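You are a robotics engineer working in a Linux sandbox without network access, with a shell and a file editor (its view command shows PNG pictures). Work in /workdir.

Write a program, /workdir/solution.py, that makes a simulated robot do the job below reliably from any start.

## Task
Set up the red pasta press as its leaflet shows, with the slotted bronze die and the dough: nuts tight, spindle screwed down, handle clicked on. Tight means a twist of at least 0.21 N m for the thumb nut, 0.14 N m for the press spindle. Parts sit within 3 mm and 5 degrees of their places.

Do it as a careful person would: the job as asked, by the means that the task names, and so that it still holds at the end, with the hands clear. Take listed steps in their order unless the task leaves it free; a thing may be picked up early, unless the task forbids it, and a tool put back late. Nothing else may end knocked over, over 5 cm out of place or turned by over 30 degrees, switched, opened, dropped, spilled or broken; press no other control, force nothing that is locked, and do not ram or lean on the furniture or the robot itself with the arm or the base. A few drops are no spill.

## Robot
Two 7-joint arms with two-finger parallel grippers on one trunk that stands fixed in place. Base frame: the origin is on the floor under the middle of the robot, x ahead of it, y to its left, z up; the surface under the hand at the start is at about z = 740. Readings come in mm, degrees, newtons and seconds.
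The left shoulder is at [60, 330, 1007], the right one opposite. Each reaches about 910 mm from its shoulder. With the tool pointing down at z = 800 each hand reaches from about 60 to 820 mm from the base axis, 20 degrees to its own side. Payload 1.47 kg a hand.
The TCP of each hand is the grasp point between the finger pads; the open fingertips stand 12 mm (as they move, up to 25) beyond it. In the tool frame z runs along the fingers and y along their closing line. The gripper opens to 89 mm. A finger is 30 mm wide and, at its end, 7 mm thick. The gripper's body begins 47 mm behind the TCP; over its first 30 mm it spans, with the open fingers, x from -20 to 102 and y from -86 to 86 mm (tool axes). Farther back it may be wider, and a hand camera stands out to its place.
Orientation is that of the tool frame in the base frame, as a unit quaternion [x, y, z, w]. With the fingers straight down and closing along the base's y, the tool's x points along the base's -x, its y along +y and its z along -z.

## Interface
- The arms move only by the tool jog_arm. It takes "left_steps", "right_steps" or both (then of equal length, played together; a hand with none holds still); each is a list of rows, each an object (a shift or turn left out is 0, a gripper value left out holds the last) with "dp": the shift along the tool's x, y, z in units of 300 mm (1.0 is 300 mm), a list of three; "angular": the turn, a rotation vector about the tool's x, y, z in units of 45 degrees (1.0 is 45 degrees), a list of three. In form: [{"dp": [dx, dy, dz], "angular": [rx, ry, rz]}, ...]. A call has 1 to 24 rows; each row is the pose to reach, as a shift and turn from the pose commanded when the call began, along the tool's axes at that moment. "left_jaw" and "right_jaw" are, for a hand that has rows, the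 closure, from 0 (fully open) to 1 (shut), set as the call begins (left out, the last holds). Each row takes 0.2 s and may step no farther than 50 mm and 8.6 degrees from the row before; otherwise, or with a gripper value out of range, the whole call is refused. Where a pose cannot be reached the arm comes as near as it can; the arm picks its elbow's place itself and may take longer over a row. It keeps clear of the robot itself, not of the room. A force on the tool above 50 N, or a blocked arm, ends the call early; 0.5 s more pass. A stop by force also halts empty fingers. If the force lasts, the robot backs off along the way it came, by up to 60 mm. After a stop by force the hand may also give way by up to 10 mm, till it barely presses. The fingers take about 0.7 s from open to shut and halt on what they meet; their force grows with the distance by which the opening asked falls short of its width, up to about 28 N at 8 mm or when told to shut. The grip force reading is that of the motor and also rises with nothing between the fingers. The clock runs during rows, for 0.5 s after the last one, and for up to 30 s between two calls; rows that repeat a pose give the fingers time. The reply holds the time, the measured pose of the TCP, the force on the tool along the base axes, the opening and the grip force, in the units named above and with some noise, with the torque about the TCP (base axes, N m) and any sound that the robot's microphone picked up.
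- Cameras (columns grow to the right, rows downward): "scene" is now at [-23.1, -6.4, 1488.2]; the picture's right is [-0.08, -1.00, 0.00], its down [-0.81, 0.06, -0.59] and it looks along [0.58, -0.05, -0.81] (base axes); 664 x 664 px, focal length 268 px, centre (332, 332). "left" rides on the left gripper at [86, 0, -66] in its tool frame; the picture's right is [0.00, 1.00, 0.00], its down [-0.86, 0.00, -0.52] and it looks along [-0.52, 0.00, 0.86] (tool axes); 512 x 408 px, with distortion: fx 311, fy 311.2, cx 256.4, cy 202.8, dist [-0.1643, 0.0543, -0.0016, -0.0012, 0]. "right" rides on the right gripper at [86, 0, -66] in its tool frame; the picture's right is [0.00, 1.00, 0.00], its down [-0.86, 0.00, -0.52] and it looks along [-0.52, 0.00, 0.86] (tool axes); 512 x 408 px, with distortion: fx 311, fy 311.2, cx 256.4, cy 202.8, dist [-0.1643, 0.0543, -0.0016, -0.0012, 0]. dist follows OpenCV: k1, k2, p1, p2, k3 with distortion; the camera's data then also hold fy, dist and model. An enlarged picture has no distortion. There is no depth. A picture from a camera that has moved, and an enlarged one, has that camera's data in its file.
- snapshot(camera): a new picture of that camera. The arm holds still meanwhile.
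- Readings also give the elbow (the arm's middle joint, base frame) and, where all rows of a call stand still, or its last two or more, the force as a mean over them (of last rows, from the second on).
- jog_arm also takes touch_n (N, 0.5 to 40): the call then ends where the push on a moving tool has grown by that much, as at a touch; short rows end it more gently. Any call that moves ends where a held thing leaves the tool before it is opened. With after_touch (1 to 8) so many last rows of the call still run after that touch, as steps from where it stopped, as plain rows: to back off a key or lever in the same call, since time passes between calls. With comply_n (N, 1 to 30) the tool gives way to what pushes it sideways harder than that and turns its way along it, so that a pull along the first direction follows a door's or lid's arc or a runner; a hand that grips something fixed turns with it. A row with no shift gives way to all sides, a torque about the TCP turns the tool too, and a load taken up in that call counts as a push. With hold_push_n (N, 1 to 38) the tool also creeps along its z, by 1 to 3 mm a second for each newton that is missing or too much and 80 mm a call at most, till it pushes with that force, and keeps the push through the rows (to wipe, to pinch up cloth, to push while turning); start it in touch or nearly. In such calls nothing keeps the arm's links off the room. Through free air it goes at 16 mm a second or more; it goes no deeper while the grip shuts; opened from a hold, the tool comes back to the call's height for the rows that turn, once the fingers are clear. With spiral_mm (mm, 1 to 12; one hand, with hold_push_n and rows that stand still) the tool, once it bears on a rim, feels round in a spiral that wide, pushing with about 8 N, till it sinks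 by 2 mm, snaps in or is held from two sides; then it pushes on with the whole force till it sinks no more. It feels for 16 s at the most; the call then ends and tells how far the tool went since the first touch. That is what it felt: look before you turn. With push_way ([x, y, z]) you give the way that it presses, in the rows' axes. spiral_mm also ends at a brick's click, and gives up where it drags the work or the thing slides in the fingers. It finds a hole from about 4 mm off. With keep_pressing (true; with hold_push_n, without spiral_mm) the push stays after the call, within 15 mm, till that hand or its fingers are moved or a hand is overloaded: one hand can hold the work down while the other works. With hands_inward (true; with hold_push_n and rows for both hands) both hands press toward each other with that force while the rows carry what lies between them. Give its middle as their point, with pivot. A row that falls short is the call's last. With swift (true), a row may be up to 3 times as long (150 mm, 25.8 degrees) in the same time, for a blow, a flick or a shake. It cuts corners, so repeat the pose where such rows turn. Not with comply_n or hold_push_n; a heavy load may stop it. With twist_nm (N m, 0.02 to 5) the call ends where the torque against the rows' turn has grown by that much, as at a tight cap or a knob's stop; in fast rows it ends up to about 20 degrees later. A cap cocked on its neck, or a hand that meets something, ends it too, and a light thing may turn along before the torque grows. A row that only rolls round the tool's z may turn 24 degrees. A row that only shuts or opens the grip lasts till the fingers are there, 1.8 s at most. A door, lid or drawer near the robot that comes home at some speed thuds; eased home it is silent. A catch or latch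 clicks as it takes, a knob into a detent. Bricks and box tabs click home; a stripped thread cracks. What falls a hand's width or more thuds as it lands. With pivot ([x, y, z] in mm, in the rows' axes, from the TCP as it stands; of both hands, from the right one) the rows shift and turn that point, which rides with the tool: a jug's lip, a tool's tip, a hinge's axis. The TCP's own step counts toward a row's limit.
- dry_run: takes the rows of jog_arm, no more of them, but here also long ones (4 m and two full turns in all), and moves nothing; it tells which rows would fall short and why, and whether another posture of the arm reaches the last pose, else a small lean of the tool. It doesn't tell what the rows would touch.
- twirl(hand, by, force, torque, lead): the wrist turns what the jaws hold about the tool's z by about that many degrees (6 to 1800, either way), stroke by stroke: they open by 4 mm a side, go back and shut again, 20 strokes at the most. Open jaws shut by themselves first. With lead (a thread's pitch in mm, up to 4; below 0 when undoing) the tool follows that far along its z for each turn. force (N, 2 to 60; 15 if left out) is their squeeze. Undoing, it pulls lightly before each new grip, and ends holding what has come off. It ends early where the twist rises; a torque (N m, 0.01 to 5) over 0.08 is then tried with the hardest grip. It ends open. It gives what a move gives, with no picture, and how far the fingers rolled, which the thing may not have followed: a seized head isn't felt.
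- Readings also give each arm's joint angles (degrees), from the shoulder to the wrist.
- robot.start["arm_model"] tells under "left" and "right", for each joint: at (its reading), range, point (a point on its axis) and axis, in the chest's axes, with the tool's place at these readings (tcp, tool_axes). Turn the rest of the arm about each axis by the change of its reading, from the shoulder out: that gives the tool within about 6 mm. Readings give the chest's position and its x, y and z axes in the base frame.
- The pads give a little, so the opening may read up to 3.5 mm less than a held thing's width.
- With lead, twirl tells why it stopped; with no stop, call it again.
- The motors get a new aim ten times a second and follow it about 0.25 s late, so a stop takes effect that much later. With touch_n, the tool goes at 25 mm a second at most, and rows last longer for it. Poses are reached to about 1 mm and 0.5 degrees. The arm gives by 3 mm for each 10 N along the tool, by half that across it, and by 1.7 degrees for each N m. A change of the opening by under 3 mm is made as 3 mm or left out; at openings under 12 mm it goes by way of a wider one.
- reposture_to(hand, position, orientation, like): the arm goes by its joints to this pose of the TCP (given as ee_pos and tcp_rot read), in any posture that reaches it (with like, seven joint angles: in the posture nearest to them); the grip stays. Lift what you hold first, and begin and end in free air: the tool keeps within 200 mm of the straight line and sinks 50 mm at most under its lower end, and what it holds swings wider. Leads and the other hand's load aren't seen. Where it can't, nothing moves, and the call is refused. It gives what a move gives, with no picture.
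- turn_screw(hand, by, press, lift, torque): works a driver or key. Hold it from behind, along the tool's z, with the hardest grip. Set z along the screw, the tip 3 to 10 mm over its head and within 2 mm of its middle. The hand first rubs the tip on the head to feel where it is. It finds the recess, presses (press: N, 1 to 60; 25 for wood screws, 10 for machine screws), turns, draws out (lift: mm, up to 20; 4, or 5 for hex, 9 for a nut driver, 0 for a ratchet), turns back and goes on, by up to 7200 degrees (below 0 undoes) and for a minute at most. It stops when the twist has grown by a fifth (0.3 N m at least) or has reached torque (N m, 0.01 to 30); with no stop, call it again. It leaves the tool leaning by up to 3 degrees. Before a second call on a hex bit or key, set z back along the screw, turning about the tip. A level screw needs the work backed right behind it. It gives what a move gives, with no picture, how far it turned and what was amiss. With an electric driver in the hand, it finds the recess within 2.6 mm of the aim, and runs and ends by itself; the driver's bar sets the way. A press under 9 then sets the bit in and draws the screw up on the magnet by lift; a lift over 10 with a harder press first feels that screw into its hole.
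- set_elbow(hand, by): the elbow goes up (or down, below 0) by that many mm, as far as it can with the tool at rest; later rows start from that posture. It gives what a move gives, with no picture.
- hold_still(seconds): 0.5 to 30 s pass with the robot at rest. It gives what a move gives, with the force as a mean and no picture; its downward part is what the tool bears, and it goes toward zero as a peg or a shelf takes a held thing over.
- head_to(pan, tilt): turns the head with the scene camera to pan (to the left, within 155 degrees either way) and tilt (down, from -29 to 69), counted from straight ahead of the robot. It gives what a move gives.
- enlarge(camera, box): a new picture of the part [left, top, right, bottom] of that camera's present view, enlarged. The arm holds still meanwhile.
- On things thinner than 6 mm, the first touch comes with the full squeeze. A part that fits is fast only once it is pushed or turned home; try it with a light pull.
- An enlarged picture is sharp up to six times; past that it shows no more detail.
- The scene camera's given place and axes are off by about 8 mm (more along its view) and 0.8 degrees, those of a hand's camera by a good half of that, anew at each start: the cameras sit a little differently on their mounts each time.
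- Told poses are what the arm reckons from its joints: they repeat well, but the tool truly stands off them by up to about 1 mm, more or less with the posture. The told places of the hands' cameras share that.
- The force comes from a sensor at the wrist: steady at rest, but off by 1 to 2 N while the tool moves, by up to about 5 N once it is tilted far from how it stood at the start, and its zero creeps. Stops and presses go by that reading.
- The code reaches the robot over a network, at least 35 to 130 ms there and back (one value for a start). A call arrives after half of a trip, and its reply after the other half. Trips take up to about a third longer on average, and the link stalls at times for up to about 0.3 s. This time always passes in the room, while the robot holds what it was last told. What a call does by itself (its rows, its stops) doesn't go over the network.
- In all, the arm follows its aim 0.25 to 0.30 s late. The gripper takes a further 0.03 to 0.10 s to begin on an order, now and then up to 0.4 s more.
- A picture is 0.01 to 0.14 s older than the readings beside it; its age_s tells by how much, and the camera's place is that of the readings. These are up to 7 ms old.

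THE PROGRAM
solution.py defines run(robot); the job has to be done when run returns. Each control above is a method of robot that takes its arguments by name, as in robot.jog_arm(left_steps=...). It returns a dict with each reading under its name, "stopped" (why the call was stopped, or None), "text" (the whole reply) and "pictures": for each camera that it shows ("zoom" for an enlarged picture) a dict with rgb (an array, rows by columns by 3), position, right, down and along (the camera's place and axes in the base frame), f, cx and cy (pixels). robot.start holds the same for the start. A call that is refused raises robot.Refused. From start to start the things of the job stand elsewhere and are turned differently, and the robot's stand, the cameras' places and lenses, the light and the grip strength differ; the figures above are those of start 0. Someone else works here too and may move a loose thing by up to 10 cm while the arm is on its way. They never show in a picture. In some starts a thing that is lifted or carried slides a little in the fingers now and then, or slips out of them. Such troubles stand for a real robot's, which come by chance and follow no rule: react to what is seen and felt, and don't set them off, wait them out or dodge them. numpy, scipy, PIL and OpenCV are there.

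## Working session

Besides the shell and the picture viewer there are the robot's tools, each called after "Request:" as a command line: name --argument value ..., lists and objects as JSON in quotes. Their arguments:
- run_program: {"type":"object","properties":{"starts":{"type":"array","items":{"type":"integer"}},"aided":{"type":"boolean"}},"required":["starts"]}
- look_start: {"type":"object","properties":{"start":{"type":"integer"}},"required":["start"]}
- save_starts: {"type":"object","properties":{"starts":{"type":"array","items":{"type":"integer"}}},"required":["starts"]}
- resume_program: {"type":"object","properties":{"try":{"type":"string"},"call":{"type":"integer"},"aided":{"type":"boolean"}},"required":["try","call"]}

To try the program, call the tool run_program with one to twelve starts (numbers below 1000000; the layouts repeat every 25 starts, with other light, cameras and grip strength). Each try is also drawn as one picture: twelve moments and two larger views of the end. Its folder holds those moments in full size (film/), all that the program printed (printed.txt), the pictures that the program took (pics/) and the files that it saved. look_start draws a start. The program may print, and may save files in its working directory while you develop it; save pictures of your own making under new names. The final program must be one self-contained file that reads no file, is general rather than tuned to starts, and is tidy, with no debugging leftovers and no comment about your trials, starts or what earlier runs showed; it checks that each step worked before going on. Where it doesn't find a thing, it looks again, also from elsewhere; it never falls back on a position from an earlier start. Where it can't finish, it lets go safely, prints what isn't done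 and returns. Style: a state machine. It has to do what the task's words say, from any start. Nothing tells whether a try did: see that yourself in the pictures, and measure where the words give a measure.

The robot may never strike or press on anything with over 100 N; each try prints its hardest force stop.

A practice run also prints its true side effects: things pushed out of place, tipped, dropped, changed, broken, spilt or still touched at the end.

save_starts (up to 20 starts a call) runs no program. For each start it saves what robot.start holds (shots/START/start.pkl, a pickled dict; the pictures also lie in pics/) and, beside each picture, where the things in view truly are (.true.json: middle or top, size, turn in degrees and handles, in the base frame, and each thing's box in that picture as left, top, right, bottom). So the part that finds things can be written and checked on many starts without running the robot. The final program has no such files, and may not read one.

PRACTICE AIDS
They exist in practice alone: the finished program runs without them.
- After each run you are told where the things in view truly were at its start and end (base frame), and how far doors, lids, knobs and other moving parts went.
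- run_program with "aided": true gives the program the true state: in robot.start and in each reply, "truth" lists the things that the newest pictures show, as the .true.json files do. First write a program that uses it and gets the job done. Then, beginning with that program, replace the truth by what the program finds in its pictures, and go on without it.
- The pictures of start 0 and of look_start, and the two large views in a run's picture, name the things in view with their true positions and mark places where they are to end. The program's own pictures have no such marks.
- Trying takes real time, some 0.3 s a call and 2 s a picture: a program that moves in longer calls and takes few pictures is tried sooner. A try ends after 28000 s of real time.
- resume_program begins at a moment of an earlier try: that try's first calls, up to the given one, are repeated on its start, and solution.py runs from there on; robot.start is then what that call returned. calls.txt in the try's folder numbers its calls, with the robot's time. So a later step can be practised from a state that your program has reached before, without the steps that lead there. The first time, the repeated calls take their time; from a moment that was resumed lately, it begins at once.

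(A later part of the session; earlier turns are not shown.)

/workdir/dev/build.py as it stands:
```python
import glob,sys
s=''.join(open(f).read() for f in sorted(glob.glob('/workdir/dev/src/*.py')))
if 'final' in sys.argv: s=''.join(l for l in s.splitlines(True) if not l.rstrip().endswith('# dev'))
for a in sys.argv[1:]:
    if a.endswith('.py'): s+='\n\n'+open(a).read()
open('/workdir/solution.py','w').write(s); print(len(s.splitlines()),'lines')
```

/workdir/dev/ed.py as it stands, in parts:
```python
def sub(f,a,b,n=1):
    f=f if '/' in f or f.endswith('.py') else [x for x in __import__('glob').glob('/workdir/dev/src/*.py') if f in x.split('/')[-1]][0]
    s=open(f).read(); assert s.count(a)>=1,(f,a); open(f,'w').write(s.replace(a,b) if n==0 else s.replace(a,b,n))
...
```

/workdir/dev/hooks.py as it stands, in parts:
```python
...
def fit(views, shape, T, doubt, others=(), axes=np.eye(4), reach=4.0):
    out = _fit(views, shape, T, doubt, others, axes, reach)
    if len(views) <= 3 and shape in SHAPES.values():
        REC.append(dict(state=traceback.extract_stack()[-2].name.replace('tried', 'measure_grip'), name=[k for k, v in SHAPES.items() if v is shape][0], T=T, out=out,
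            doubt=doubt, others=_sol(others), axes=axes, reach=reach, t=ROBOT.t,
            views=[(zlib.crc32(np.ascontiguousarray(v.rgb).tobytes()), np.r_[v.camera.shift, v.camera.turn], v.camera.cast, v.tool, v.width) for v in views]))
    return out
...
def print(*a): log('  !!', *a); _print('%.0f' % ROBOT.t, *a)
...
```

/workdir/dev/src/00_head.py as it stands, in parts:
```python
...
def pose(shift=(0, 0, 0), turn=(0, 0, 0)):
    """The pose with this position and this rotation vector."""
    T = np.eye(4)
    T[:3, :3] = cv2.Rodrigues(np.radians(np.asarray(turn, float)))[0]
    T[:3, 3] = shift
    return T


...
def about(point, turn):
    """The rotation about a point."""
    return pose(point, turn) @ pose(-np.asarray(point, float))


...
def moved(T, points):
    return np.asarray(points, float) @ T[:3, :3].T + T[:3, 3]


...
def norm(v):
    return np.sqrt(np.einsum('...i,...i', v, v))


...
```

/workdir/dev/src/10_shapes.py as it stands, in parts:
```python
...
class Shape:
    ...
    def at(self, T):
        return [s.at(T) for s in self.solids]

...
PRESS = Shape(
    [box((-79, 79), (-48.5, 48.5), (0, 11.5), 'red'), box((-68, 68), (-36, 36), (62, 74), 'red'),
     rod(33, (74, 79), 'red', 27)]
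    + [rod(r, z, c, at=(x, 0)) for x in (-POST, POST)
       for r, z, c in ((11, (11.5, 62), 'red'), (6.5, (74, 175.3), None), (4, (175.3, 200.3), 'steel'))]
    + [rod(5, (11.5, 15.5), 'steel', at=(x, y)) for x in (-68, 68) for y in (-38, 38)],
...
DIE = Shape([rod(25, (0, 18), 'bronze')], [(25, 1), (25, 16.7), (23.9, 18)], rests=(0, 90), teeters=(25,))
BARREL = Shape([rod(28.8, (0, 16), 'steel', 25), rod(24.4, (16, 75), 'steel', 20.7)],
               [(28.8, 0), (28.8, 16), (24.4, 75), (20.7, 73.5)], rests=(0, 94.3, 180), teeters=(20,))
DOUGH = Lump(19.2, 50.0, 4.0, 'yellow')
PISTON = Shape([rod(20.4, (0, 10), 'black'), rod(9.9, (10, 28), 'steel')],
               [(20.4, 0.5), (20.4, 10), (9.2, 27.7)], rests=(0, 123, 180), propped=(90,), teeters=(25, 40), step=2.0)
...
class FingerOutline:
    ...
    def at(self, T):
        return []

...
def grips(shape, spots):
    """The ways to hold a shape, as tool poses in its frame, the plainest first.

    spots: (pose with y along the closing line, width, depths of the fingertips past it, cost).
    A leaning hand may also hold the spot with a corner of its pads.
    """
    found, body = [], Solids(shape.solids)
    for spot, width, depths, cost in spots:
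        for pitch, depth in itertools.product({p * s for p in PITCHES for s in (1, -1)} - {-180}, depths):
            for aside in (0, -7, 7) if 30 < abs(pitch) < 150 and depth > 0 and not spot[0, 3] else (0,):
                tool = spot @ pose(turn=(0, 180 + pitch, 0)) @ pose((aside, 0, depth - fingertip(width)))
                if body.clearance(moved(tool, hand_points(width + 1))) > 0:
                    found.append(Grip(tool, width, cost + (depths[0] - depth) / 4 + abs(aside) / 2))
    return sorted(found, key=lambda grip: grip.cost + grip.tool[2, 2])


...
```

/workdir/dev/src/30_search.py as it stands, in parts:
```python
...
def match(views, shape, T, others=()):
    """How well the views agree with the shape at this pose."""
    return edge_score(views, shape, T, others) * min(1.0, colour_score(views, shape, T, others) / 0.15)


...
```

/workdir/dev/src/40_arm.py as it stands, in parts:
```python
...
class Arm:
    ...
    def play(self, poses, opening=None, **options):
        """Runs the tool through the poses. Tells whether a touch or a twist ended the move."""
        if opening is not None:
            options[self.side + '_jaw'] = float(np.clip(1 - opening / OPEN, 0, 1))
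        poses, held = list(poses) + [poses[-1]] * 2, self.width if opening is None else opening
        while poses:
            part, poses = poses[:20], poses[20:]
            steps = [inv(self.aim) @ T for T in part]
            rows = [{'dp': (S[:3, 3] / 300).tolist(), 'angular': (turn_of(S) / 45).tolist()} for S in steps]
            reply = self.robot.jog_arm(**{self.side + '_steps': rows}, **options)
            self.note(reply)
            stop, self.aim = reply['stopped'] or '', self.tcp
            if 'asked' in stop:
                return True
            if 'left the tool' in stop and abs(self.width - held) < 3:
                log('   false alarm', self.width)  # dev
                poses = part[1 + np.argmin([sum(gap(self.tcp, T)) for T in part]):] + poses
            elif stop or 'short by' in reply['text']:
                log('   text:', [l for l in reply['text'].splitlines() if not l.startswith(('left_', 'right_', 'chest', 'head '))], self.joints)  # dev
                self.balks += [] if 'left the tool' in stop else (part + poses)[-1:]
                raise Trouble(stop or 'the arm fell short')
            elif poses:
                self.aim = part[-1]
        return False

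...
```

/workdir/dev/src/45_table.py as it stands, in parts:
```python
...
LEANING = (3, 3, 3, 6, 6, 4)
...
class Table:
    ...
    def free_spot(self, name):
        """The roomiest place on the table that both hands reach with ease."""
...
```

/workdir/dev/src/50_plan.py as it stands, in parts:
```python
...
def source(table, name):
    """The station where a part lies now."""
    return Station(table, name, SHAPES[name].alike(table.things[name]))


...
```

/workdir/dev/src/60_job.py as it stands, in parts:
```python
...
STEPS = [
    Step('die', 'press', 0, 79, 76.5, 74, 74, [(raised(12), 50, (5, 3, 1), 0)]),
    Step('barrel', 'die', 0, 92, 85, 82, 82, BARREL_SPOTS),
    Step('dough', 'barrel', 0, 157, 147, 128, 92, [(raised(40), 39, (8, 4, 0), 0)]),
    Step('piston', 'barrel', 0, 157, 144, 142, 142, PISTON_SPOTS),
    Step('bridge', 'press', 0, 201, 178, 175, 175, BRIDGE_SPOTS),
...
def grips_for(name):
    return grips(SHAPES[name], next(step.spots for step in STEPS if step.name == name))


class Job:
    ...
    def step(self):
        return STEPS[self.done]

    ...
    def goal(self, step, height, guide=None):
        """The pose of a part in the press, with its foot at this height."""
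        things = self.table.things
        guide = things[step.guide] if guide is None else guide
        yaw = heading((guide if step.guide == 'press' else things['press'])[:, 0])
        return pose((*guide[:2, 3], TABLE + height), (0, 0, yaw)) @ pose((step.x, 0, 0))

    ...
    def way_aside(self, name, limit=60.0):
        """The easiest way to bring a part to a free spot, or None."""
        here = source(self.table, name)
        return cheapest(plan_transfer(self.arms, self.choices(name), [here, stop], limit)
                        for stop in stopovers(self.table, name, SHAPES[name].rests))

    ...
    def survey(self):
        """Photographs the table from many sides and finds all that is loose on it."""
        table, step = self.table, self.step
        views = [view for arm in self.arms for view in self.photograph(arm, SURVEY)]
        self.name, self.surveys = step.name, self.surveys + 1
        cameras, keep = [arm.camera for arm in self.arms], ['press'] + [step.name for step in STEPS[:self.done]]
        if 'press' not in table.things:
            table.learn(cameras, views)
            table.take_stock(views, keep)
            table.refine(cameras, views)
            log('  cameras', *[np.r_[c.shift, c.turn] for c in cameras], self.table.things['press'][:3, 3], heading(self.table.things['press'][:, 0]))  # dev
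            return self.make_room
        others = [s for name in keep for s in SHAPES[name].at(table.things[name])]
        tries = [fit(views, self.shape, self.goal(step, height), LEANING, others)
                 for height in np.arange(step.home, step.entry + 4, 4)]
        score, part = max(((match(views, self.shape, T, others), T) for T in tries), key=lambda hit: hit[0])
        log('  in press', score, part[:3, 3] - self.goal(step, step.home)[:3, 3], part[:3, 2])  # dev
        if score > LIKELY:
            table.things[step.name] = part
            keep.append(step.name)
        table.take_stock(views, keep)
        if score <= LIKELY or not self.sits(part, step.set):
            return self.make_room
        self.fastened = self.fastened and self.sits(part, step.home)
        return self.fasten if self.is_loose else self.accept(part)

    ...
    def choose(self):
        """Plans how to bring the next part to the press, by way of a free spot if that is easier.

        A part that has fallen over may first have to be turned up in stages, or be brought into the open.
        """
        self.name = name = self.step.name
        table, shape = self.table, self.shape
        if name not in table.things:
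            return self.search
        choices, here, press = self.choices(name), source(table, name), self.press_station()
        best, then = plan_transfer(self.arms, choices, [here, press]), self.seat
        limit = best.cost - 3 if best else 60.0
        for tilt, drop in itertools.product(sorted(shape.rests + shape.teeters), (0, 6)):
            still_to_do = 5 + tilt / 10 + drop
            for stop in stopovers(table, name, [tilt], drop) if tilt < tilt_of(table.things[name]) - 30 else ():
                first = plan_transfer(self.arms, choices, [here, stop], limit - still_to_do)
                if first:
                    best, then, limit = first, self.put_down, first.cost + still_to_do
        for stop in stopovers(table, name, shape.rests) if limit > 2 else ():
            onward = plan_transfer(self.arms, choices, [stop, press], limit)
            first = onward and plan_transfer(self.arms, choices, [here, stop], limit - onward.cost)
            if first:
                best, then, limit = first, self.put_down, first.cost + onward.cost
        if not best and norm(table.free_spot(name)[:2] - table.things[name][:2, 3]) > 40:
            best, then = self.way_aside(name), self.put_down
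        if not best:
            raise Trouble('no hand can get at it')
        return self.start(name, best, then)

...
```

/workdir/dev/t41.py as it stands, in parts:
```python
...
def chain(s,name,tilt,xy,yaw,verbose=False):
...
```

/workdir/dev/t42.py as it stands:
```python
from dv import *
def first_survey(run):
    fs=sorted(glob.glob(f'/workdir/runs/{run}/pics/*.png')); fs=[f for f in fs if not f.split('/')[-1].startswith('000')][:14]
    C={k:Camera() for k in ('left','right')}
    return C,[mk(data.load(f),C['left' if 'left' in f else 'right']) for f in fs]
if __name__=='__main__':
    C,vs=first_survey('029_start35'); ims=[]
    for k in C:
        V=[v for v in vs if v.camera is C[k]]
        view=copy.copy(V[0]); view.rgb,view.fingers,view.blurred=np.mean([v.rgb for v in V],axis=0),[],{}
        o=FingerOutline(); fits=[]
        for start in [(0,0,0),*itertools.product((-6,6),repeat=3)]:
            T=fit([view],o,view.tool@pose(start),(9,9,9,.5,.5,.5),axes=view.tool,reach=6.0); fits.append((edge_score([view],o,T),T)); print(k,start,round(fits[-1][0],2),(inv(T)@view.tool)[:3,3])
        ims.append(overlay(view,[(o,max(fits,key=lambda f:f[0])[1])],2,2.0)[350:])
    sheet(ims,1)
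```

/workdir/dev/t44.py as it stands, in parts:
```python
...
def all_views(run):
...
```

View /tmp/m.png

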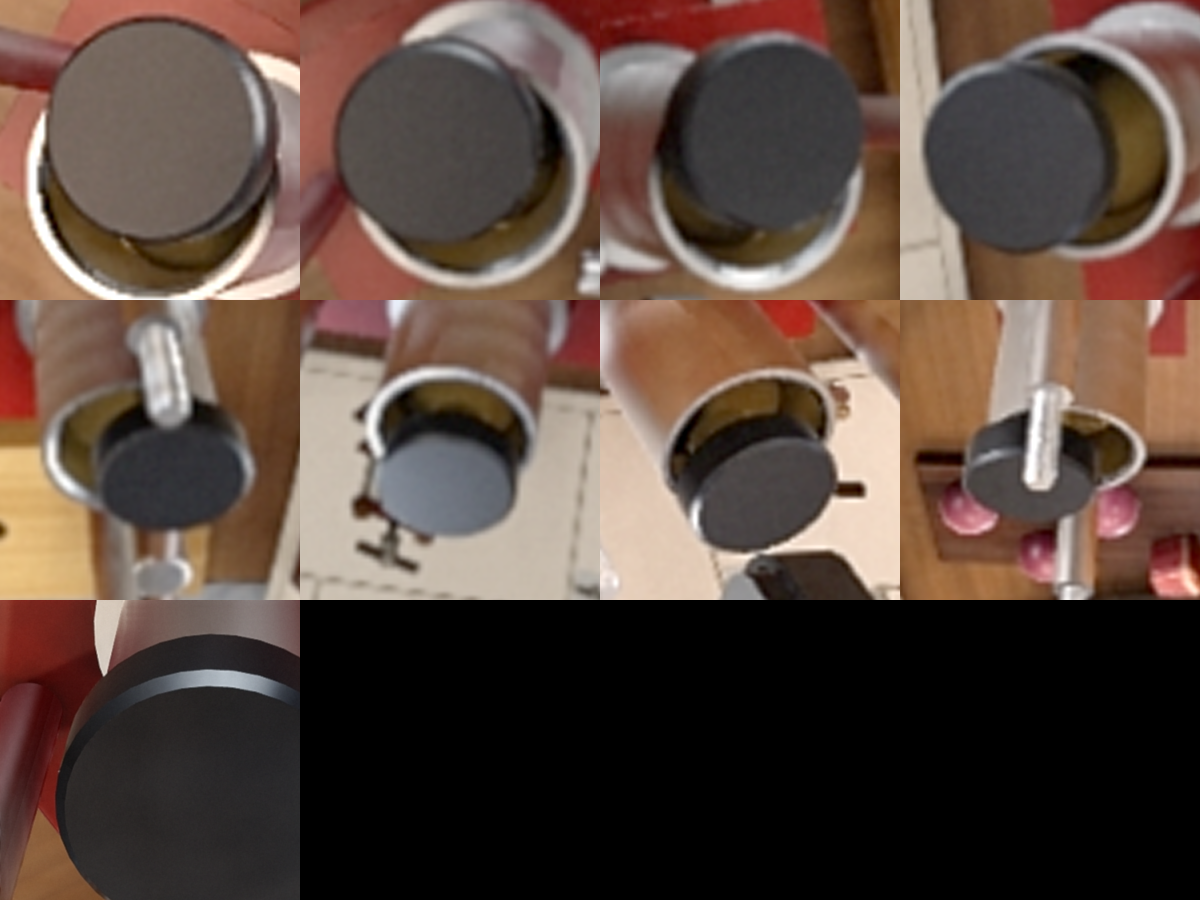

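```bash
cd /workdir/runs; grep -v "stroke\|press \|pull " 031_start26/log.txt | cut -c1-200 | awk '/DROP barrel/{p=1} p{print; n++} n>95{exit}' | grep -v "found [^b]\|found block\|found bridge"; echo ======; grep -v "stroke" 031_start36/log.txt | cut -c1-200 | awk '/choose die/{p=1} p{print; n++} n>120{exit}' | grep -v "found [^d]"
```

```text
  DROP barrel [614.29, 40.09, 854.0] 0.32
  !! barrel: left the tool (hook)
225.7 recover barrel  [call 94]
226.9 survey barrel  [call 95]
  found barrel 0.2 [581.55, 266.38, 766.9] [-1.0, 0.06, -0.07] 0.2 [0.04, 0.2]
299.7 make_room barrel  [call 130]
299.7 choose barrel  [call 130]
   plan barrel right put_down cost 0.0 5.59 3.09 w 49 65 65 [562.0, 267.0, 772.0, -3.0, -49.0, 177.0] [415.0, 58.0, 796.0, -44.0, 8.0, 260.0]
299.7 fetch barrel  [call 130]
   look 0.27 [-0.47, 0.36, 0.0] [-0.0, -0.0, -0.12]
   rival 0.1 94.3
  !! barrel: the fingers met something on the way in
344.6 recover barrel  [call 138]
345.9 survey barrel  [call 139]
   untwist right [36.0, -25.7, -50.8, 103.4, -19.9, 93.4, -12.8]
  found barrel 0.2 [581.48, 266.46, 766.9] [-1.0, 0.05, -0.07] 0.2 [0.05, 0.2]
420.6 make_room barrel  [call 174]
420.6 choose barrel  [call 174]
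   plan barrel right put_down cost 1.12 5.59 3.09 w 49 65 65 [562.0, 267.0, 772.0, -2.0, -49.0, 177.0] [413.0, 60.0, 796.0, -44.0, 8.0, 260.0]
420.6 fetch barrel  [call 174]
   look 0.28 [-0.89, -0.18, 0.0] [-0.0, -0.0, -0.55]
   rival 0.11 94.3
  !! barrel: the fingers met something on the way in
465.9 recover barrel  [call 182]
467.2 survey barrel  [call 183]
   untwist right [29.3, -23.0, -46.8, 103.6, -16.7, 92.3, -15.8]
  found barrel 0.2 [581.51, 266.13, 766.9] [-1.0, 0.06, -0.07] 0.2 [0.05, 0.2]
540.2 make_room barrel  [call 218]
540.2 choose barrel  [call 218]
   plan barrel right put_down cost 0.45 6.07 3.47 w 49 65 65 [562.0, 267.0, 772.0, -3.0, -49.0, 357.0] [410.0, 60.0, 796.0, -42.0, -15.0, 110.0]
540.2 fetch barrel  [call 218]
   look 0.14 [-6.71, 0.97, 0.0] [0.0, 0.0, 0.2]
   rival 0.03 94.3
   grasp 4.93 w 48.0 28.4 [1.3, 0.7, 2.2]
593.9 put_down barrel  [call 228]
   carry 96 60.0
   in hand 0.12 0.29 [-3.69, 0.73, 5.63] [-0.0, 0.12, -0.0] w 48.0 [-0.3, 0.2, -2.9]
629.4 make_room barrel  [call 241]
629.4 choose barrel  [call 241]
   plan barrel left seat cost 2.05 0.54 0.67 w 49 65 65 [413.0, 53.0, 799.0, 5.0, 6.0, 140.0] [640.0, 39.0, 881.0, 8.0, 3.0, 110.0]
629.4 fetch barrel  [call 241]
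   untwist right [68.9, -54.8, -54.6, 100.7, -45.2, 111.0, 9.8]
   look 0.29 [0.23, -1.9, 0.0] [-0.0, -0.0, 0.01]
   rival 0.07 180.0
   grasp 0.84 w 48.8 28.1 [-0.5, -0.1, 1.0]
653.7 seat barrel  [call 252]
   carry 24 10.0
   in hand 0.22 0.22 [0.05, -0.28, -0.0] [-0.13, 0.25, 0.02] w 48.8 [-0.5, 0.5, -2.6]
   seat (0, 0) [0.51, -0.06]
   touch 0.39 [0.1, -0.2, 1.1]
677.7 fasten barrel  [call 266]
677.7 check barrel  [call 266]
   check 0.24 [0.77, -0.1, 0.0] 0.0
677.7 choose barrel  [call 268]
   plan dough left seat cost 0.0 0.01 0.01 w 39 55 55 [719.0, 143.0, 796.0, 0.0, -0.0, 161.0] [640.0, 40.0, 924.0, 0.0, 0.0, 150.0]
677.7 fetch dough  [call 268]
   look 0.31 [-0.25, 0.04, -0.0] [-0.0, 0.0, -0.0]
   grasp 1.07 w 34.8 3.1 [-0.1, 0.7, 2.1]
690.9 seat dough  [call 275]
   carry 21 50.0
   seat (0, 0) [-0.13, -0.68]
   touch -0.2 [0.2, 0.1, -0.2]
712.6 fasten dough  [call 287]
712.6 check dough  [call 287]
   check 0.36 [0.0, 0.0, 0.0] -0.0
712.6 choose dough  [call 289]
   plan piston left seat cost 0.0 0.0 0.01 w 20 36 36 [407.0, -57.0, 783.0, 0.0, 0.0, 131.0] [640.0, 40.0, 925.0, 0.0, 0.0, 150.0]
712.6 fetch piston  [call 289]
   look 0.39 [-0.56, 0.67, 0.0] [0.0, 0.0, -0.0]
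======
76.3 choose die  [call 36]
   plan die left seat cost 0.0 0.0 1.7 w 50 66 66 [619.0, 225.0, 770.0, 0.0, -0.0, 170.0] [640.0, 41.0, 844.0, 0.0, 0.0, 120.0]
76.3 fetch die  [call 36]
   untwist right [24.1, -20.6, -43.9, 103.6, -14.2, 91.9, -18.4]
   look 0.43 [-0.39, -1.1, 0.0] [0.0, 0.0, 0.0]
   grasp 0.37 w 0.0 20.8 [0.2, 0.4, 0.2]
  !! die: the fingers did not shut on it
129.4 recover die  [call 47]
130.6 survey die  [call 48]
  in press 0.0 [1.11, -1.49, 2.44] [0.04, -0.02, 1.0]
  found die 0.29 [567.26, 236.33, 749.0] [0.0, -0.0, 1.0] 0.29 [0.29]
  found dough 0.26 [505.98, -176.54, 765.0] [-0.0, 0.0, 1.0] 0.26 [0.27]
194.2 make_room die  [call 80]
194.2 choose die  [call 80]
   plan die left seat cost 0.0 0.13 1.7 w 50 66 66 [567.0, 236.0, 770.0, 0.0, 0.0, 131.0] [640.0, 41.0, 844.0, 0.0, 0.0, 120.0]
194.2 fetch die  [call 80]
   look 0.42 [0.18, -0.4, 0.0] [0.0, 0.0, -0.0]
   grasp 0.35 w 48.8 28.0 [0.5, 0.3, 0.3]
243.1 seat die  [call 89]
   carry 27 35.0
   in hand 0.3 0.3 [0.08, -0.21, -0.0] [0.09, -0.13, 0.0] w 48.8 [0.0, 0.3, -2.4]
   seat (0, 0) [-0.25, -0.63]
   touch 0.3 [0.4, 0.0, 0.9]
266.8 fasten die  [call 103]
266.8 check die  [call 103]
   check 0.33 [0.07, -0.85, 0.0] -0.0
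266.8 choose die  [call 105]
   plan barrel right seat cost 0.0 0.04 0.06 w 49 65 65 [558.0, 130.0, 799.0, 0.0, -0.0, 211.0] [640.0, 41.0, 881.0, -0.0, 0.0, 230.0]
266.8 fetch barrel  [call 105]
   look 0.25 [-0.35, -0.32, 0.0] [0.0, -0.0, 0.0]
   rival 0.08 180.0
   grasp 0.53 w 48.5 27.9 [0.1, -0.5, -0.1]
289.3 seat barrel  [call 115]
   carry 23 10.0
   in hand 0.25 0.25 [0.07, -0.47, -0.0] [-0.16, 1.02, 0.0] w 48.5 [-0.3, 0.1, -2.7]
   seat (0, 0) [0.07, 0.07]
   touch 0.6 [0.2, -0.5, 1.1]
313.2 fasten barrel  [call 129]
313.2 check barrel  [call 129]
   check 0.24 [0.09, -0.01, 0.0] -0.0
313.2 choose barrel  [call 131]
   plan dough left seat cost 0.0 0.0 0.01 w 39 55 55 [506.0, -177.0, 796.0, -0.0, -0.0, 131.0] [640.0, 41.0, 924.0, 0.0, 0.0, 150.0]
313.2 fetch dough  [call 131]
   look 0.35 [-1.15, 0.27, 0.0] [-0.0, 0.0, -0.01]
   grasp 0.2 w 34.3 3.5 [0.8, 0.0, 1.4]
337.1 seat dough  [call 141]
   carry 24 50.0
  DROP dough [505.03, -176.37, 808.1] 0.0
  !! dough: it has slipped out of the fingers
347.5 recover dough  [call 147]
350.7 survey dough  [call 149]
  in press 0.01 [0.79, -0.61, 56.13] [0.03, 0.01, 1.0]
  found dough 0.26 [471.52, -203.03, 758.91] [0.82, 0.57, -0.0] 0.26 [0.26, 0.26]
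414.1 make_room dough  [call 182]
414.1 choose dough  [call 182]
   plan dough left seat cost 4.5 2.71 7.38 w 39 55 55 [498.0, -185.0, 771.0, -20.0, 29.0, 35.0] [642.0, 53.0, 925.0, -54.0, 9.0, 260.0]
414.1 fetch dough  [call 182]
   look 0.36 [-0.71, -0.72, -0.0] [-0.0, 0.0, 0.26]
   rival 0.36 90.0
   grasp 0.71 w 33.7 3.5 [0.4, 0.0, 1.4]
466.3 seat dough  [call 191]
   carry 56 50.0
   seat (0, 0) [-0.37, -0.31]
   touch -0.52 [-0.1, 0.1, -0.1]
498.1 fasten dough  [call 206]
498.1 check dough  [call 206]
   check 0.0 [0.0, 0.0, 0.0] -0.0
  !! dough: it does not seem to sit right
498.1 recover dough  [call 208]
499.6 survey dough  [call 209]
  in press 0.1 [0.85, 5.18, -0.67] [0.03, -0.09, 1.0]
565.3 choose dough  [call 242]
   plan piston left seat cost 0.0 0.02 0.01 w 20 36 36 [378.0, -113.0, 783.0, -0.0, 0.0, 131.0] [640.0, 41.0, 925.0, 0.0, 0.0, 150.0]
565.3 fetch piston  [call 242]
   look 0.34 [-0.66, 0.99, 0.0] [-0.0, 0.0, -0.0]
   rival 0.09 180.0
   grasp 0.34 w 19.6 28.0 [0.8, 0.1, 0.5]
609.3 seat piston  [call 251]
   carry 24 25.0
  DROP piston [376.94, -112.17, 808.0] 0.16
  !! piston: left the tool (hook)
615.3 recover piston  [call 254]
616.6 survey piston  [call 255]
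  in press 0.03 [-0.19, 0.37, 4.83] [0.03, -0.03, 1.0]
685.5 make_room piston  [call 289]
685.5 choose piston  [call 289]
   plan piston left seat cost 0.0 0.02 0.01 w 20 36 36 [375.0, -115.0, 783.0, 0.0, -0.0, 121.0] [640.0, 41.0, 925.0, 0.0, 0.0, 150.0]
685.5 fetch piston  [call 289]
```

```bash
cd /workdir/runs; grep -v "stroke" 031_start28/log.txt | cut -c1-200 | awk '/choose dough/{p=1} p{print; n++} n>75{exit}' | grep -v "found [^d]"; echo ....; grep -v "stroke" 031_start28/log.txt | cut -c1-200 | awk '/DROP second nut/{p=1} p{print; n++} n>90{exit}' | grep -v "found [^s]"
```

```text
365.8 choose dough  [call 167]
   plan dough left seat cost 0.0 0.01 0.02 w 39 55 55 [441.0, 63.0, 796.0, 0.0, 0.0, 140.0] [640.0, 90.0, 924.0, 0.0, 0.0, 150.0]
365.8 fetch dough  [call 167]
   untwist right [17.4, -18.7, -39.5, 104.1, -11.8, 90.8, -20.9]
   look 0.38 [-0.77, 0.15, -0.0] [0.0, -0.0, -0.0]
   text: ['t: 410.9', "left joints allow a turn about the tool's z of: [160.0, -220.0]", 'stopped in row 4 (left hand): the held thing left the tool; the commanded pose is now the measured one'] [-81.
  !! dough: stopped in row 4 (left hand): the held thing left the tool; the commanded pose is now the measured one
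410.9 recover dough  [call 176]
413.8 survey dough  [call 178]
  in press 0.01 [-1.24, -1.24, 60.99] [0.06, -0.02, 1.0]
  found dough 0.33 [441.44, 62.7, 765.0] [0.0, -0.0, 1.0] 0.33 [0.33]
482.4 make_room dough  [call 212]
482.4 choose dough  [call 212]
   plan dough left seat cost 0.52 0.01 0.02 w 39 55 55 [441.0, 63.0, 796.0, 0.0, 0.0, 140.0] [640.0, 90.0, 924.0, 0.0, 0.0, 150.0]
482.4 fetch dough  [call 212]
   look 0.38 [-1.01, 0.27, -0.0] [0.0, -0.0, -0.0]
   grasp 0.37 w 34.1 3.4 [0.2, -0.4, 0.9]
527.3 seat dough  [call 221]
   carry 21 25.0
   seat (0, 0) [-0.2, 0.06]
   touch 0.1 [-0.2, -0.1, 0.2]
550.7 fasten dough  [call 235]
550.7 check dough  [call 235]
   check 0.25 [0.0, 0.0, 0.0] -0.0
550.7 choose dough  [call 237]
   plan piston left seat cost 0.0 0.03 0.01 w 20 36 36 [540.0, 58.0, 783.0, 0.0, -0.0, 141.0] [640.0, 90.0, 925.0, 0.0, 0.0, 160.0]
550.7 fetch piston  [call 237]
   untwist left [-81.6, -19.4, 39.8, 104.4, 12.3, 90.9, -43.4]
   look 0.4 [-1.44, 0.5, 0.0] [0.0, -0.0, -0.0]
   rival 0.13 180.0
   grasp 0.39 w 19.6 27.8 [-0.4, -0.3, 0.0]
573.0 seat piston  [call 248]
   carry 18 25.0
   in hand 0.27 0.27 [-0.42, 0.34, -0.0] [0.08, 0.72, -0.0] w 19.6 [-0.2, 0.2, -0.7]
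   seat (0, 0) [-0.23, -0.61]
   touch 0.31 [0.0, -0.5, 0.7]
594.8 fasten piston  [call 261]
594.8 check piston  [call 261]
   check 0.25 [-0.69, -0.59, 0.0] -0.0
594.8 choose piston  [call 263]
   plan bridge left seat cost 4.31 3.01 1.27 w 28 35 44 [734.0, 157.0, 770.0, -15.0, 3.0, 77.0] [642.0, 136.0, 945.0, -15.0, 0.0, 90.0]
594.8 fetch bridge  [call 263]
   look 0.34 [-0.49, 0.63, 0.0] [-0.0, 0.0, 0.23]
   grasp 0.31 w 27.9 27.9 [-0.1, -0.2, -0.2]
612.0 seat bridge  [call 271]
   carry 20 25.0
   in hand 0.31 0.31 [-0.05, 0.02, -0.0] [0.03, -0.24, -0.1] w 27.9 [-0.4, -0.3, -1.4]
   seat (0, 0) [0.85, -0.05]
   touch 26.43 [0.7, -0.2, 1.5]
   in hand 0.32 0.32 [0.05, -0.23, -0.0] [0.01, -0.05, 0.0] w 27.9 [-0.1, -0.2, -1.5]
   seat (1.2, 0) [-0.57, -0.02]
   touch 0.28 [0.2, 0.2, 1.8]
650.1 fasten bridge  [call 297]
650.1 check bridge  [call 297]
   check 0.31 [-0.01, 1.04, 0.0] 0.25
650.1 choose bridge  [call 299]
   plan first nut left seat cost 0.0 0.01 0.0 w 28 44 44 [586.0, -40.0, 793.0, 0.0, 0.0, 141.0] [642.0, 145.0, 964.0, 0.0, 0.0, 100.0]
650.1 fetch first nut  [call 299]
   look 0.45 [-0.99, 0.13, 0.0] [-0.0, -0.0, -0.0]
   rival 0.11 180.0
   grasp 0.73 w 27.6 27.5 [-0.1, 0.0, 0.3]
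664.9 seat first nut  [call 307]
   carry 21 25.0
   in hand 0.38 0.38 [-0.67, -0.36, -0.0] [-0.03, -0.6, -0.0] w 27.6 [-0.5, -0.2, -0.7]
   seat (0, 0) [-0.54, -0.25]
   touch 0.29 [0.2, 0.0, -0.8]
   pull 4.89 [0.3, 0.1, 0.0]
   pull 7.79 [0.0, 0.3, -0.2]
....
  DROP second nut [585.53, -99.94, 945.4] 1.13
  !! second nut: left the tool (hook)
975.3 recover second nut  [call 439]
976.5 survey second nut  [call 440]
  in press 0.0 [4.8, -4.25, 8.97] [-0.04, 0.05, 1.0]
  found spare die 0.32 [496.56, 279.77, 749.0] [0.0, -0.0, 1.0] 0.32 [0.32]
  found second nut 0.18 [639.71, -187.57, 753.4] [0.73, 0.68, 0.0] 0.07 [0.18, 0.12, 0.02, 0.02]
  found spindle 0.18 [550.97, -157.53, 751.7] [-0.77, -0.62, 0.16] 0.18 [0.04, 0.1, 0.05, 0.18]
1036.9 make_room second nut  [call 472]
1036.9 choose second nut  [call 472]
   plan second nut right put_down cost 0.0 1.22 0.48 w 28 35 44 [641.0, -186.0, 773.0, -3.0, 4.0, 223.0] [450.0, 2.0, 773.0, -5.0, -0.0, 270.0]
1036.9 fetch second nut  [call 472]
   look 0.47 [-1.68, -0.71, 0.0] [0.0, -0.0, 1.59]
   rival 0.28 90.0
   grasp 0.57 w 27.6 28.5 [-0.4, 0.3, 0.3]
1082.7 put_down second nut  [call 480]
   carry 32 60.4
   in hand 0.37 0.37 [-0.49, 0.42, -0.0] [-0.0, 1.22, -0.0] w 27.6 [-0.5, 0.4, -0.3]
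1102.8 survey second nut  [call 490]
  in press 0.0 [2.58, -1.13, 7.25] [0.08, -0.01, 1.0]
  found spare die 0.32 [496.62, 279.85, 749.0] [0.0, -0.0, 1.0] 0.32 [0.32]
  found second nut 0.2 [451.03, 1.51, 753.4] [-0.0, 1.0, -0.0] 0.15 [0.2, 0.15, 0.1, 0.06]
  found spindle 0.17 [550.98, -157.7, 751.7] [-0.77, -0.62, 0.16] 0.17 [0.04, 0.1, 0.06, 0.17]
1171.1 make_room second nut  [call 524]
1171.1 choose second nut  [call 524]
   plan second nut right seat cost 1.0 3.24 3.0 w 28 44 44 [451.0, 18.0, 770.0, -45.0, -0.0, 270.0] [631.0, 22.0, 961.0, 34.0, -29.0, 230.0]
1171.1 fetch second nut  [call 524]
   look 0.28 [-1.15, -6.59, 0.0] [0.0, -0.0, -0.21]
   rival 0.09 90.0
   grasp 0.5 w 27.2 27.6 [-0.5, 0.2, 0.2]
1216.1 seat second nut  [call 532]
   carry 31 25.0
   in hand 0.18 0.38 [3.59, -0.36, -6.05] [-0.0, 0.31, -0.0] w 27.2 [0.1, 0.0, 0.4]
1223.8 rethink second nut  [call 536]
  !! second nut: it has shifted in the fingers
1223.8 recover second nut  [call 536]
1229.7 survey second nut  [call 539]
  in press 0.29 [0.2, -0.39, 8.69] [-0.04, 0.0, 1.0]
  found spare die 0.32 [496.65, 279.77, 749.0] [0.0, -0.0, 1.0] 0.32 [0.32]
  found spindle 0.18 [551.07, -157.79, 751.7] [-0.77, -0.61, 0.16] 0.18 [0.05, 0.12, 0.07, 0.18]
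1297.3 fasten second nut  [call 573]
1297.3 screw second nut  [call 573]
   screw left 0.0 1.89 300 [642.0, 34.0, 956.0, -0.0, -0.0, 300.0]
   grasp 1.17 w 27.9 27.9 [-3.0, 0.2, 0.5]
   tighten 4.5 0.01 [0.2, 0.32] heard: thudheard: thud
1563.8 check second nut  [call 667]
   check 0.39 [-0.41, -1.03, 0.0] 0.0
1563.8 choose second nut  [call 669]
   plan spindle left seat cost 1.25 2.64 3.0 w 28 44 44 [527.0, -177.0, 771.0, 22.0, -28.0, 39.0] [629.0, 98.0, 997.0, -23.0, -39.0, 150.0]
1563.8 fetch spindle  [call 669]
   look 0.35 [0.91, 1.32, 0.0] [-0.0, 0.0, 0.56]
   rival 0.05 81.0
   rival 0.17 94.0
   rival 0.08 94.0
   grasp 0.5 w 27.6 28.0 [0.0, -0.4, -0.7]
1584.9 seat spindle  [call 678]
   carry 40 25.0
   in hand 0.35 0.35 [-0.15, -0.08, -0.0] [-0.01, 1.26, -0.01] w 27.6 [1.0, 0.1, -1.7]
   seat (0, 0) [-0.71, -0.31]
   touch -1.61 [0.1, -0.3, 0.7]
   pull -2.75 [-1.2, 0.5, -6.5]
   pull -2.77 [-2.4, 1.2, -13.2]
1619.0 fasten spindle  [call 696]
1619.0 screw spindle  [call 696]
   screw left 0.0 0.0 300 [641.0, 91.0, 982.0, -0.0, -0.0, 300.0]
   untwist left [-140.5, 27.9, 127.1, 103.7, -21.7, 93.7, -11.7]
   grasp 0.1 w 27.9 28.4 [-2.1, -0.2, 0.2]
   tighten 3.0 -0.0 [0.28] heard: thudheard: thud
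1791.1 check spindle  [call 760]
   check 0.38 [0.12, -1.83, 0.0] 0.0
1791.1 choose spindle  [call 762]
   plan handle right put_down cost 0.0 0.78 0.58 w 26 42 42 [727.0, -73.0, 795.0, 8.0, 0.0, 270.0] [448.0, -1.0, 769.0, 4.0, -7.0, 210.0]
1791.1 fetch handle  [call 762]
   look 0.25 [-1.16, 0.03, 0.0] [-0.0, -0.0, 0.01]
   rival 0.2 180.0
   grasp 0.26 w 26.0 28.5 [-0.2, 0.8, 0.6]
1812.5 put_down handle  [call 772]
   carry 51 60.05
   in hand 0.23 0.23 [0.35, -0.31, -0.0] [0.12, -2.22, -0.29] w 26.0 [0.3, 0.6, -0.2]
1838.4 make_room handle  [call 783]
1838.4 choose handle  [call 783]
   plan handle left seat cost 0.0 0.23 0.45 w 26 42 42 [450.0, 0.0, 769.0, -0.0, 0.0, 210.0] [642.0, 89.0, 1006.0, 0.0, -0.0, 90.0]
1838.4 fetch handle  [call 783]
   look 0.28 [1.01, -1.17, 0.0] [-0.0, 0.0, -0.66]
   rival 0.22 180.0
```

```bash
cd /workdir/dev; export OMP_NUM_THREADS=1; sed -n 170,180p ../runs/031_start28/calls.txt | cut -c1-250; cat ed.py; PYTHONPATH=. python3 - <<'E'
from ed import *
sub('shapes',"""    A leaning hand may also hold the spot with a corner of its pads.
""","""    Where room is short, the pads may also hold a spot off their middle.
""")
sub('shapes',"if 30 < abs(pitch) < 150 and depth > 0 and not spot[0, 3] else (0,)","if depth > 0 and not spot[0, 3] else (0,)")
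sub('job','''        """The easiest way to bring a part to a free spot, or None."""
        here = source(self.table, name)
''','''        """The easiest way to bring a part to a roomier spot, or None."""
        if norm(self.table.free_spot(name)[:2] - self.table.things[name][:2, 3]) < 50:
            return None
        here = source(self.table, name)
''')
sub('job',"""        if not best and norm(table.free_spot(name)[:2] - table.things[name][:2, 3]) > 40:
""","""        if not best:
""")
sub('job',"""        tries = [fit(views, self.shape, self.goal(step, height), LEANING, others)
                 for height in np.arange(step.home, step.entry + 4, 4)]
""","""        flips = [about(self.shape.middle, (tilt, 0, 0)) for tilt in {0} | {180} & set(self.shape.rests)]
        tries = [fit(views, self.shape, self.goal(step, height) @ flip, LEANING, others, reach=reach)
                 for height in np.arange(step.home, step.entry + 4, 4) for flip in flips for reach in (4.0, 11.0)]
""")
E
cat > t51.py <<'E'
from t44 import *
C,S=all_views('031_start35'); vs=S[-1]
for c in C.values(): pass
press=pose((640,40.5,740),(0,0,90)); 
others=PRESS.at(press)+DIE.at(pose((640,40.5,814)))+BARREL.at(pose((640.5,40.5,822)))+DOUGH.at(pose((640.5,40.5,832)))
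shape=PISTON
for h in np.arange(142,161,4):
  for tilt in (0,180):
    for reach in (4.,11.):
        T=fit(vs,shape,pose((640.5,40.5,740+h))@about(shape.middle,(tilt,0,0)),LEANING,others,reach=reach)
        print(h,tilt,reach,round(match(vs,shape,T,others),3),moved(T,shape.middle),T[:3,2])
E
python3 t51.py; cat t41.py
```

```text
170 403.5 s jog_arm
171 404.6 s jog_arm
172 404.6 s snapshot
173 404.7 s enlarge
174 406.0 s jog_arm
175 409.1 s jog_arm
176 410.9 s jog_arm
177 412.1 s jog_arm
178 413.8 s jog_arm
179 418.4 s jog_arm
180 421.3 s jog_arm
def sub(f,a,b,n=1):
    f=f if '/' in f or f.endswith('.py') else [x for x in __import__('glob').glob('/workdir/dev/src/*.py') if f in x.split('/')[-1]][0]
    s=open(f).read(); assert s.count(a)>=1,(f,a); open(f,'w').write(s.replace(a,b) if n==0 else s.replace(a,b,n))
def between(f,a,b,new):
    f=[x for x in __import__('glob').glob('/workdir/dev/src/*.py') if f in x.split('/')[-1]][0]
    s=open(f).read(); i=s.index(a); j=s.index(b,i) if b else len(s); open(f,'w').write(s[:i]+new+s[j:])
  fingers 0.43
  fingers 0.4
142 0 4.0 0.027 [638.08  40.79 894.77] [-0.   -0.02  1.  ]
142 0 11.0 0.025 [634.27  39.84 898.32] [-0.01  0.09  1.  ]
142 180 4.0 0.097 [646.38  38.67 898.25] [ 0.03 -0.05 -1.  ]
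142 180 11.0 0.228 [650.26  40.13 893.45] [ 0.   -0.04 -1.  ]
146 0 4.0 0.027 [639.22  40.59 898.79] [-0.02 -0.05  1.  ]
146 0 11.0 0.025 [638.98  40.59 898.34] [-0.01 -0.05  1.  ]
146 180 4.0 0.1 [646.56  38.72 898.22] [ 0.03 -0.05 -1.  ]
146 180 11.0 0.227 [650.24  40.06 893.4 ] [-0.   -0.04 -1.  ]
150 0 4.0 0.027 [639.43  40.67 899.13] [-0.03 -0.05  1.  ]
150 0 11.0 0.141 [650.37  40.24 910.46] [ 0.01 -0.01  1.  ]
150 180 4.0 0.098 [646.43  38.81 898.47] [ 0.03 -0.05 -1.  ]
150 180 11.0 0.229 [650.27  40.17 893.48] [ 0.   -0.04 -1.  ]
154 0 4.0 0.054 [638.11  40.43 902.18] [ 0.   -0.05  1.  ]
154 0 11.0 0.159 [650.42  40.64 911.14] [0.02 0.03 1.  ]
154 180 4.0 0.063 [644.7   39.31 901.94] [-0.02  0.04 -1.  ]
154 180 11.0 0.218 [649.56  39.93 895.12] [ 0.02 -0.05 -1.  ]
158 0 4.0 0.018 [639.26  39.97 906.97] [-0.03  0.02  1.  ]
158 0 11.0 0.158 [650.42  40.67 911.08] [0.02 0.03 1.  ]
158 180 4.0 0.043 [642.8   37.86 907.6 ] [ 0.04 -0.   -1.  ]
158 180 11.0 0.139 [647.3   39.14 897.95] [-0.03  0.03 -1.  ]
from t14 import *
import io,contextlib
def chain(s,name,tilt,xy,yaw,verbose=False):
    J=load(s); k=[x.name for x in STEPS].index(name)
    for st in STEPS[:k]: J.table.things[st.name]=J.goal(st,st.home,J.table.things['press'])
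    J.done=k; sh=SHAPES[name]
    T=pose((*xy,TABLE))@spun(yaw)@sh.resting(tilt)
    if J.table.obstacles(name).clearance(moved(T,sh.hull)[moved(T,sh.hull)[:,2]>TABLE+3])<2: return None
    J.table.things[name]=T; out=[]
    for n in range(6):
        try:
            with contextlib.redirect_stdout(io.StringIO()): J.choose()
        except Trouble as e: return out+['FAIL']
        t=J.transfer
        if J.then==J.seat: return out+['seat %.0f'%t.cost]
        P=t.place.part; tl=tilt_of(P); out.append('^'*int(moved(P,sh.hull)[:,2].min()>TABLE+1)+'%.0f(c%.0f l%.0f/%.0f)'%(tl,t.cost,lean_of(t.pick.part@t.grip.tool),lean_of(P@t.grip.tool)))
        if not np.isclose(tl,sh.rests,atol=1).any() or moved(P,sh.hull)[:,2].min()>TABLE+1: P=pose((*moved(P,sh.middle)[:2],TABLE))@spun(heading(P[:,0] if sh.folds else P[:,2]))@sh.resting(max(r for r in sh.rests if r<tl+1))
        J.table.things[name]=P
    return out+['LOOP']
if __name__=='__main__':
  rng=np.random.default_rng(1)
  for name in sys.argv[1:]:
    name=name.replace('_',' '); sh=SHAPES[name]
    for tilt in sh.rests[1:] or sh.rests:
        for k in range(3):
            while True:
                s=int(rng.integers(13)); xy=rng.uniform((420,-200),(700,220)).round(); yaw=rng.uniform(0,360); t0=time.time()
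                r=chain(s,name,tilt,xy,yaw)
                if r: break
            print(name,tilt,s,xy,r,'%.0fs'%(time.time()-t0),flush=True)
```

```bash
cd /workdir/dev; export OMP_NUM_THREADS=1; PYTHONPATH=. python3 - <<'E'
from ed import *
sub('arm',"poses, held = list(poses) + [poses[-1]] * 2, self.width if opening is None else opening","poses, held = list(poses) + [poses[-1]] * 2, self.width")
sub('arm',"if 'left the tool' in stop and abs(self.width - held) < 3:","if 'left the tool' in stop and (opening is not None or abs(self.width - held) < 3):")
E
cat t14.py; cat > t52.py <<'E'
from t41 import *
import t41
for n in [s.name for s in STEPS]:
    t0=time.time(); print(n,len(grips_for(n)),'%.1f'%(time.time()-t0))
print(chain(12,'second nut',0,(544,-69),0))
for tilt in (90,180): print(chain(12,'second nut',tilt,(544,-68),7))
E
python3 t52.py
```

```text
from dv import *
from t12 import Fake
def load(s):
    J=Job(Fake); th,fx,cl=pickle.load(open(f'/workdir/dev/stock{s}.pkl','rb')); T=J.table
    T.things=th; T.fixed=[Solid(p,h) for p,h in fx]; T.clutter=cl; return J
if __name__=='__main__':
  import io,contextlib
  for s in map(int,sys.argv[1:]):
    J=load(s); print('== start',s); state=J.make_room; t0=time.time(); n=0
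    while J.done<9 and n<30:
        n+=1; f=io.StringIO()
        try:
            with contextlib.redirect_stdout(f): state=state()
        except Trouble as e: print('  TROUBLE',J.name,e); break
        if state==J.fetch:
            if J.transfer.cost>4 or J.then==J.put_down: print(f.getvalue(),end='')
            J.table.things[J.name]=J.transfer.place.part; state=J.make_room
            if J.then==J.seat: J.table.things[J.name]=J.goal(J.step,J.step.home); J.done+=1; state=J.choose
    worst=99
    for arm in J.arms:
        for place, yaw, pitch in SURVEY:
            T = spun(yaw * arm.sign) @ pose(turn=(0, -pitch, 0)) @ DOWN
            X=arm.within_reach(pose(np.multiply(place, (1, arm.sign, 1)) + UP*25 - moved(T, CAMERA)) @ T)
            worst=min(worst,arm.clearance(X,hand_points(OPEN),J.table.obstacles(),99))
    print('   %.0fs survey clearance %.0f'%(time.time()-t0,worst),flush=True)
die 216 0.1
barrel 171 0.1
dough 168 0.1
piston 238 0.1
bridge 719 0.3
first nut 384 0.1
second nut 384 0.2
spindle 1580 0.7
handle 572 0.3
None
['FAIL']
['180(c5 l0/0)', '98(c17 l55/27)', '90(c1 l5/5)', 'seat 7']
```

```bash
cd /workdir/dev; export OMP_NUM_THREADS=1; cat > t52.py <<'E'
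from t41 import *
print(chain(12,'second nut',0,(544,-67.5),0))
for yaw in (7,50,97,140): print(yaw,chain(12,'second nut',90,(544,-67),yaw))
E
python3 t52.py; python3 t14.py 0 1 2 3 4 5 6 7 8 9 10 11 12 2>&1 | cut -c1-200; python3 build.py hooks.py
```

```text
['seat 5']
7 ['FAIL']
50 ['FAIL']
97 ['seat 11']
140 ['FAIL']
== start 0
   plan spindle left put_down cost 0.0 0.96 0.34 w 28 44 44 [481.0, -188.0, 770.0, -4.0, -1.0, 109.0] [459.0, -15.0, 769.0, -3.0, -2.0, 120.0]
   plan spindle left seat cost 1.25 2.45 3.0 w 28 44 44 [465.0, -26.0, 771.0, 31.0, 18.0, 120.0] [627.0, 47.0, 997.0, -22.0, -39.0, 150.0]
   17s survey clearance 48
== start 1
   plan spindle left put_down cost 4.0 0.74 0.72 w 14 30 30 [711.0, 52.0, 791.0, 6.0, -3.0, 205.0] [350.0, 135.0, 792.0, -5.0, 9.0, 150.0]
   plan spindle right put_down cost 0.0 0.27 0.33 w 28 44 44 [341.0, 135.0, 769.0, -3.0, 2.0, 240.0] [433.0, -9.0, 769.0, -3.0, 2.0, 240.0]
   plan spindle left seat cost 1.25 2.55 3.0 w 28 44 44 [427.0, -20.0, 771.0, 31.0, -18.0, 60.0] [627.0, 47.0, 997.0, -23.0, -39.0, 150.0]
   57s survey clearance 49
== start 2
   plan spindle right put_down cost 0.0 0.3 0.32 w 28 44 44 [472.0, 41.0, 770.0, -3.0, 3.0, 221.0] [417.0, -3.0, 769.0, -3.0, 2.0, 240.0]
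   plan spindle left seat cost 1.25 2.55 3.0 w 28 44 44 [411.0, -14.0, 771.0, 31.0, -18.0, 60.0] [628.0, 98.0, 997.0, -23.0, -39.0, 150.0]
   plan handle right put_down cost 0.0 0.22 0.04 w 26 42 42 [690.0, -87.0, 795.0, -0.0, 0.0, 269.0] [426.0, 12.0, 769.0, -0.0, 0.0, 210.0]
   8s survey clearance 48
== start 3
   plan bridge left seat cost 4.31 3.58 1.27 w 28 44 44 [732.0, 159.0, 770.0, -15.0, 3.0, 77.0] [640.0, 137.0, 945.0, -15.0, -0.0, 90.0]
   plan spindle left seat cost 1.25 2.61 3.0 w 28 44 44 [525.0, -176.0, 771.0, 22.0, -28.0, 39.0] [628.0, 98.0, 997.0, -22.0, -39.0, 150.0]
   plan handle right put_down cost 0.0 0.78 0.58 w 26 42 42 [726.0, -71.0, 795.0, 8.0, 0.0, 270.0] [448.0, -1.0, 769.0, 4.0, -7.0, 210.0]
   8s survey clearance 48
== start 4
   plan die left seat cost 0.5 0.9 4.3 w 50 66 66 [676.0, 182.0, 771.0, 6.0, -5.0, 50.0] [691.0, -7.0, 845.0, -8.0, -0.0, 270.0]
   plan bridge right seat cost 1.0 1.14 1.92 w 28 44 44 [495.0, -66.0, 770.0, 1.0, -15.0, 184.0] [691.0, -16.0, 945.0, 15.0, 0.0, 270.0]
   plan spindle left put_down cost 0.0 0.44 0.3 w 28 44 44 [511.0, -171.0, 770.0, -4.0, -0.0, 93.0] [465.0, -9.0, 769.0, -2.0, -3.0, 150.0]
   plan spindle left seat cost 1.25 2.43 3.0 w 28 44 44 [476.0, -15.0, 771.0, 18.0, 31.0, 150.0] [677.0, -7.0, 997.0, -8.0, -44.0, 170.0]
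   plan handle right seat cost 1.5 1.96 2.17 w 26 42 42 [734.0, -207.0, 799.0, 24.0, -5.0, 258.0] [691.0, -19.0, 1010.0, 25.0, 0.0, 270.0]
   14s survey clearance 52
== start 5
   plan spindle left put_down cost 1.75 3.92 0.29 w 28 44 44 [717.0, -20.0, 777.0, -11.0, -1.0, 212.0] [349.0, 105.0, 776.0, 2.0, 3.0, 150.0]
   plan spindle left put_down cost 0.0 0.29 0.33 w 28 44 44 [349.0, 105.0, 769.0, 2.0, 3.0, 150.0] [441.0, 15.0, 769.0, 3.0, 2.0, 120.0]
   plan spindle right seat cost 1.25 2.56 3.0 w 28 44 44 [435.0, 26.0, 771.0, -31.0, -18.0, 300.0] [627.0, -63.0, 997.0, 15.0, -42.0, 200.0]
   32s survey clearance 49
== start 6
   plan die left seat cost 0.5 1.01 4.11 w 50 66 66 [719.0, 46.0, 771.0, 1.0, -8.0, 10.0] [640.0, 37.0, 845.0, 8.0, 0.0, 90.0]
   plan spindle left put_down cost 0.0 0.43 0.33 w 28 44 44 [364.0, 33.0, 770.0, 0.0, 4.0, 178.0] [441.0, 15.0, 769.0, 3.0, 2.0, 120.0]
   plan spindle right seat cost 1.25 2.56 3.0 w 28 44 44 [435.0, 26.0, 771.0, -31.0, -18.0, 300.0] [631.0, 29.0, 997.0, 35.0, -29.0, 230.0]
   19s survey clearance 49
== start 7
   plan spindle right seat cost 1.25 2.37 3.0 w 28 44 44 [459.0, -226.0, 771.0, -7.0, 35.0, 191.0] [627.0, -64.0, 997.0, 15.0, -42.0, 200.0]
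   4s survey clearance 49
== start 8
   plan spindle left put_down cost 3.0 0.74 0.62 w 14 30 30 [723.0, 71.0, 787.0, -10.0, 0.0, 191.0] [444.0, -12.0, 786.0, -7.0, 6.0, 150.0]
   plan spindle left seat cost 1.25 2.56 3.0 w 28 44 44 [435.0, -26.0, 771.0, 31.0, -18.0, 60.0] [626.0, 48.0, 997.0, -22.0, -39.0, 150.0]
   37s survey clearance 48
== start 9
   plan spindle left seat cost 1.75 4.23 7.83 w 28 35 44 [524.0, -181.0, 775.0, -8.0, -26.0, 140.0] [637.0, 58.0, 995.0, -54.0, -10.0, 280.0]
   9s survey clearance 49
== start 10
   plan spindle right put_down cost 0.75 0.98 0.34 w 28 44 44 [556.0, 42.0, 773.0, -3.0, -10.0, 229.0] [459.0, 15.0, 772.0, 3.0, -2.0, 240.0]
   plan spindle right seat cost 1.25 2.45 3.0 w 28 44 44 [465.0, 26.0, 771.0, -31.0, 18.0, 240.0] [631.0, 29.0, 997.0, 35.0, -29.0, 230.0]
   22s survey clearance 49
== start 11
   plan spindle left seat cost 4.25 2.77 3.0 w 28 44 44 [375.0, 3.0, 773.0, 33.0, -16.0, 48.0] [625.0, 48.0, 991.0, -22.0, -39.0, 150.0]
   4s survey clearance 49
== start 12
   plan spindle right seat cost 1.25 2.67 3.0 w 28 44 44 [529.0, 160.0, 771.0, 1.0, -35.0, 361.0] [632.0, 29.0, 997.0, 35.0, -29.0, 230.0]
   8s survey clearance 49
1843 lines
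```

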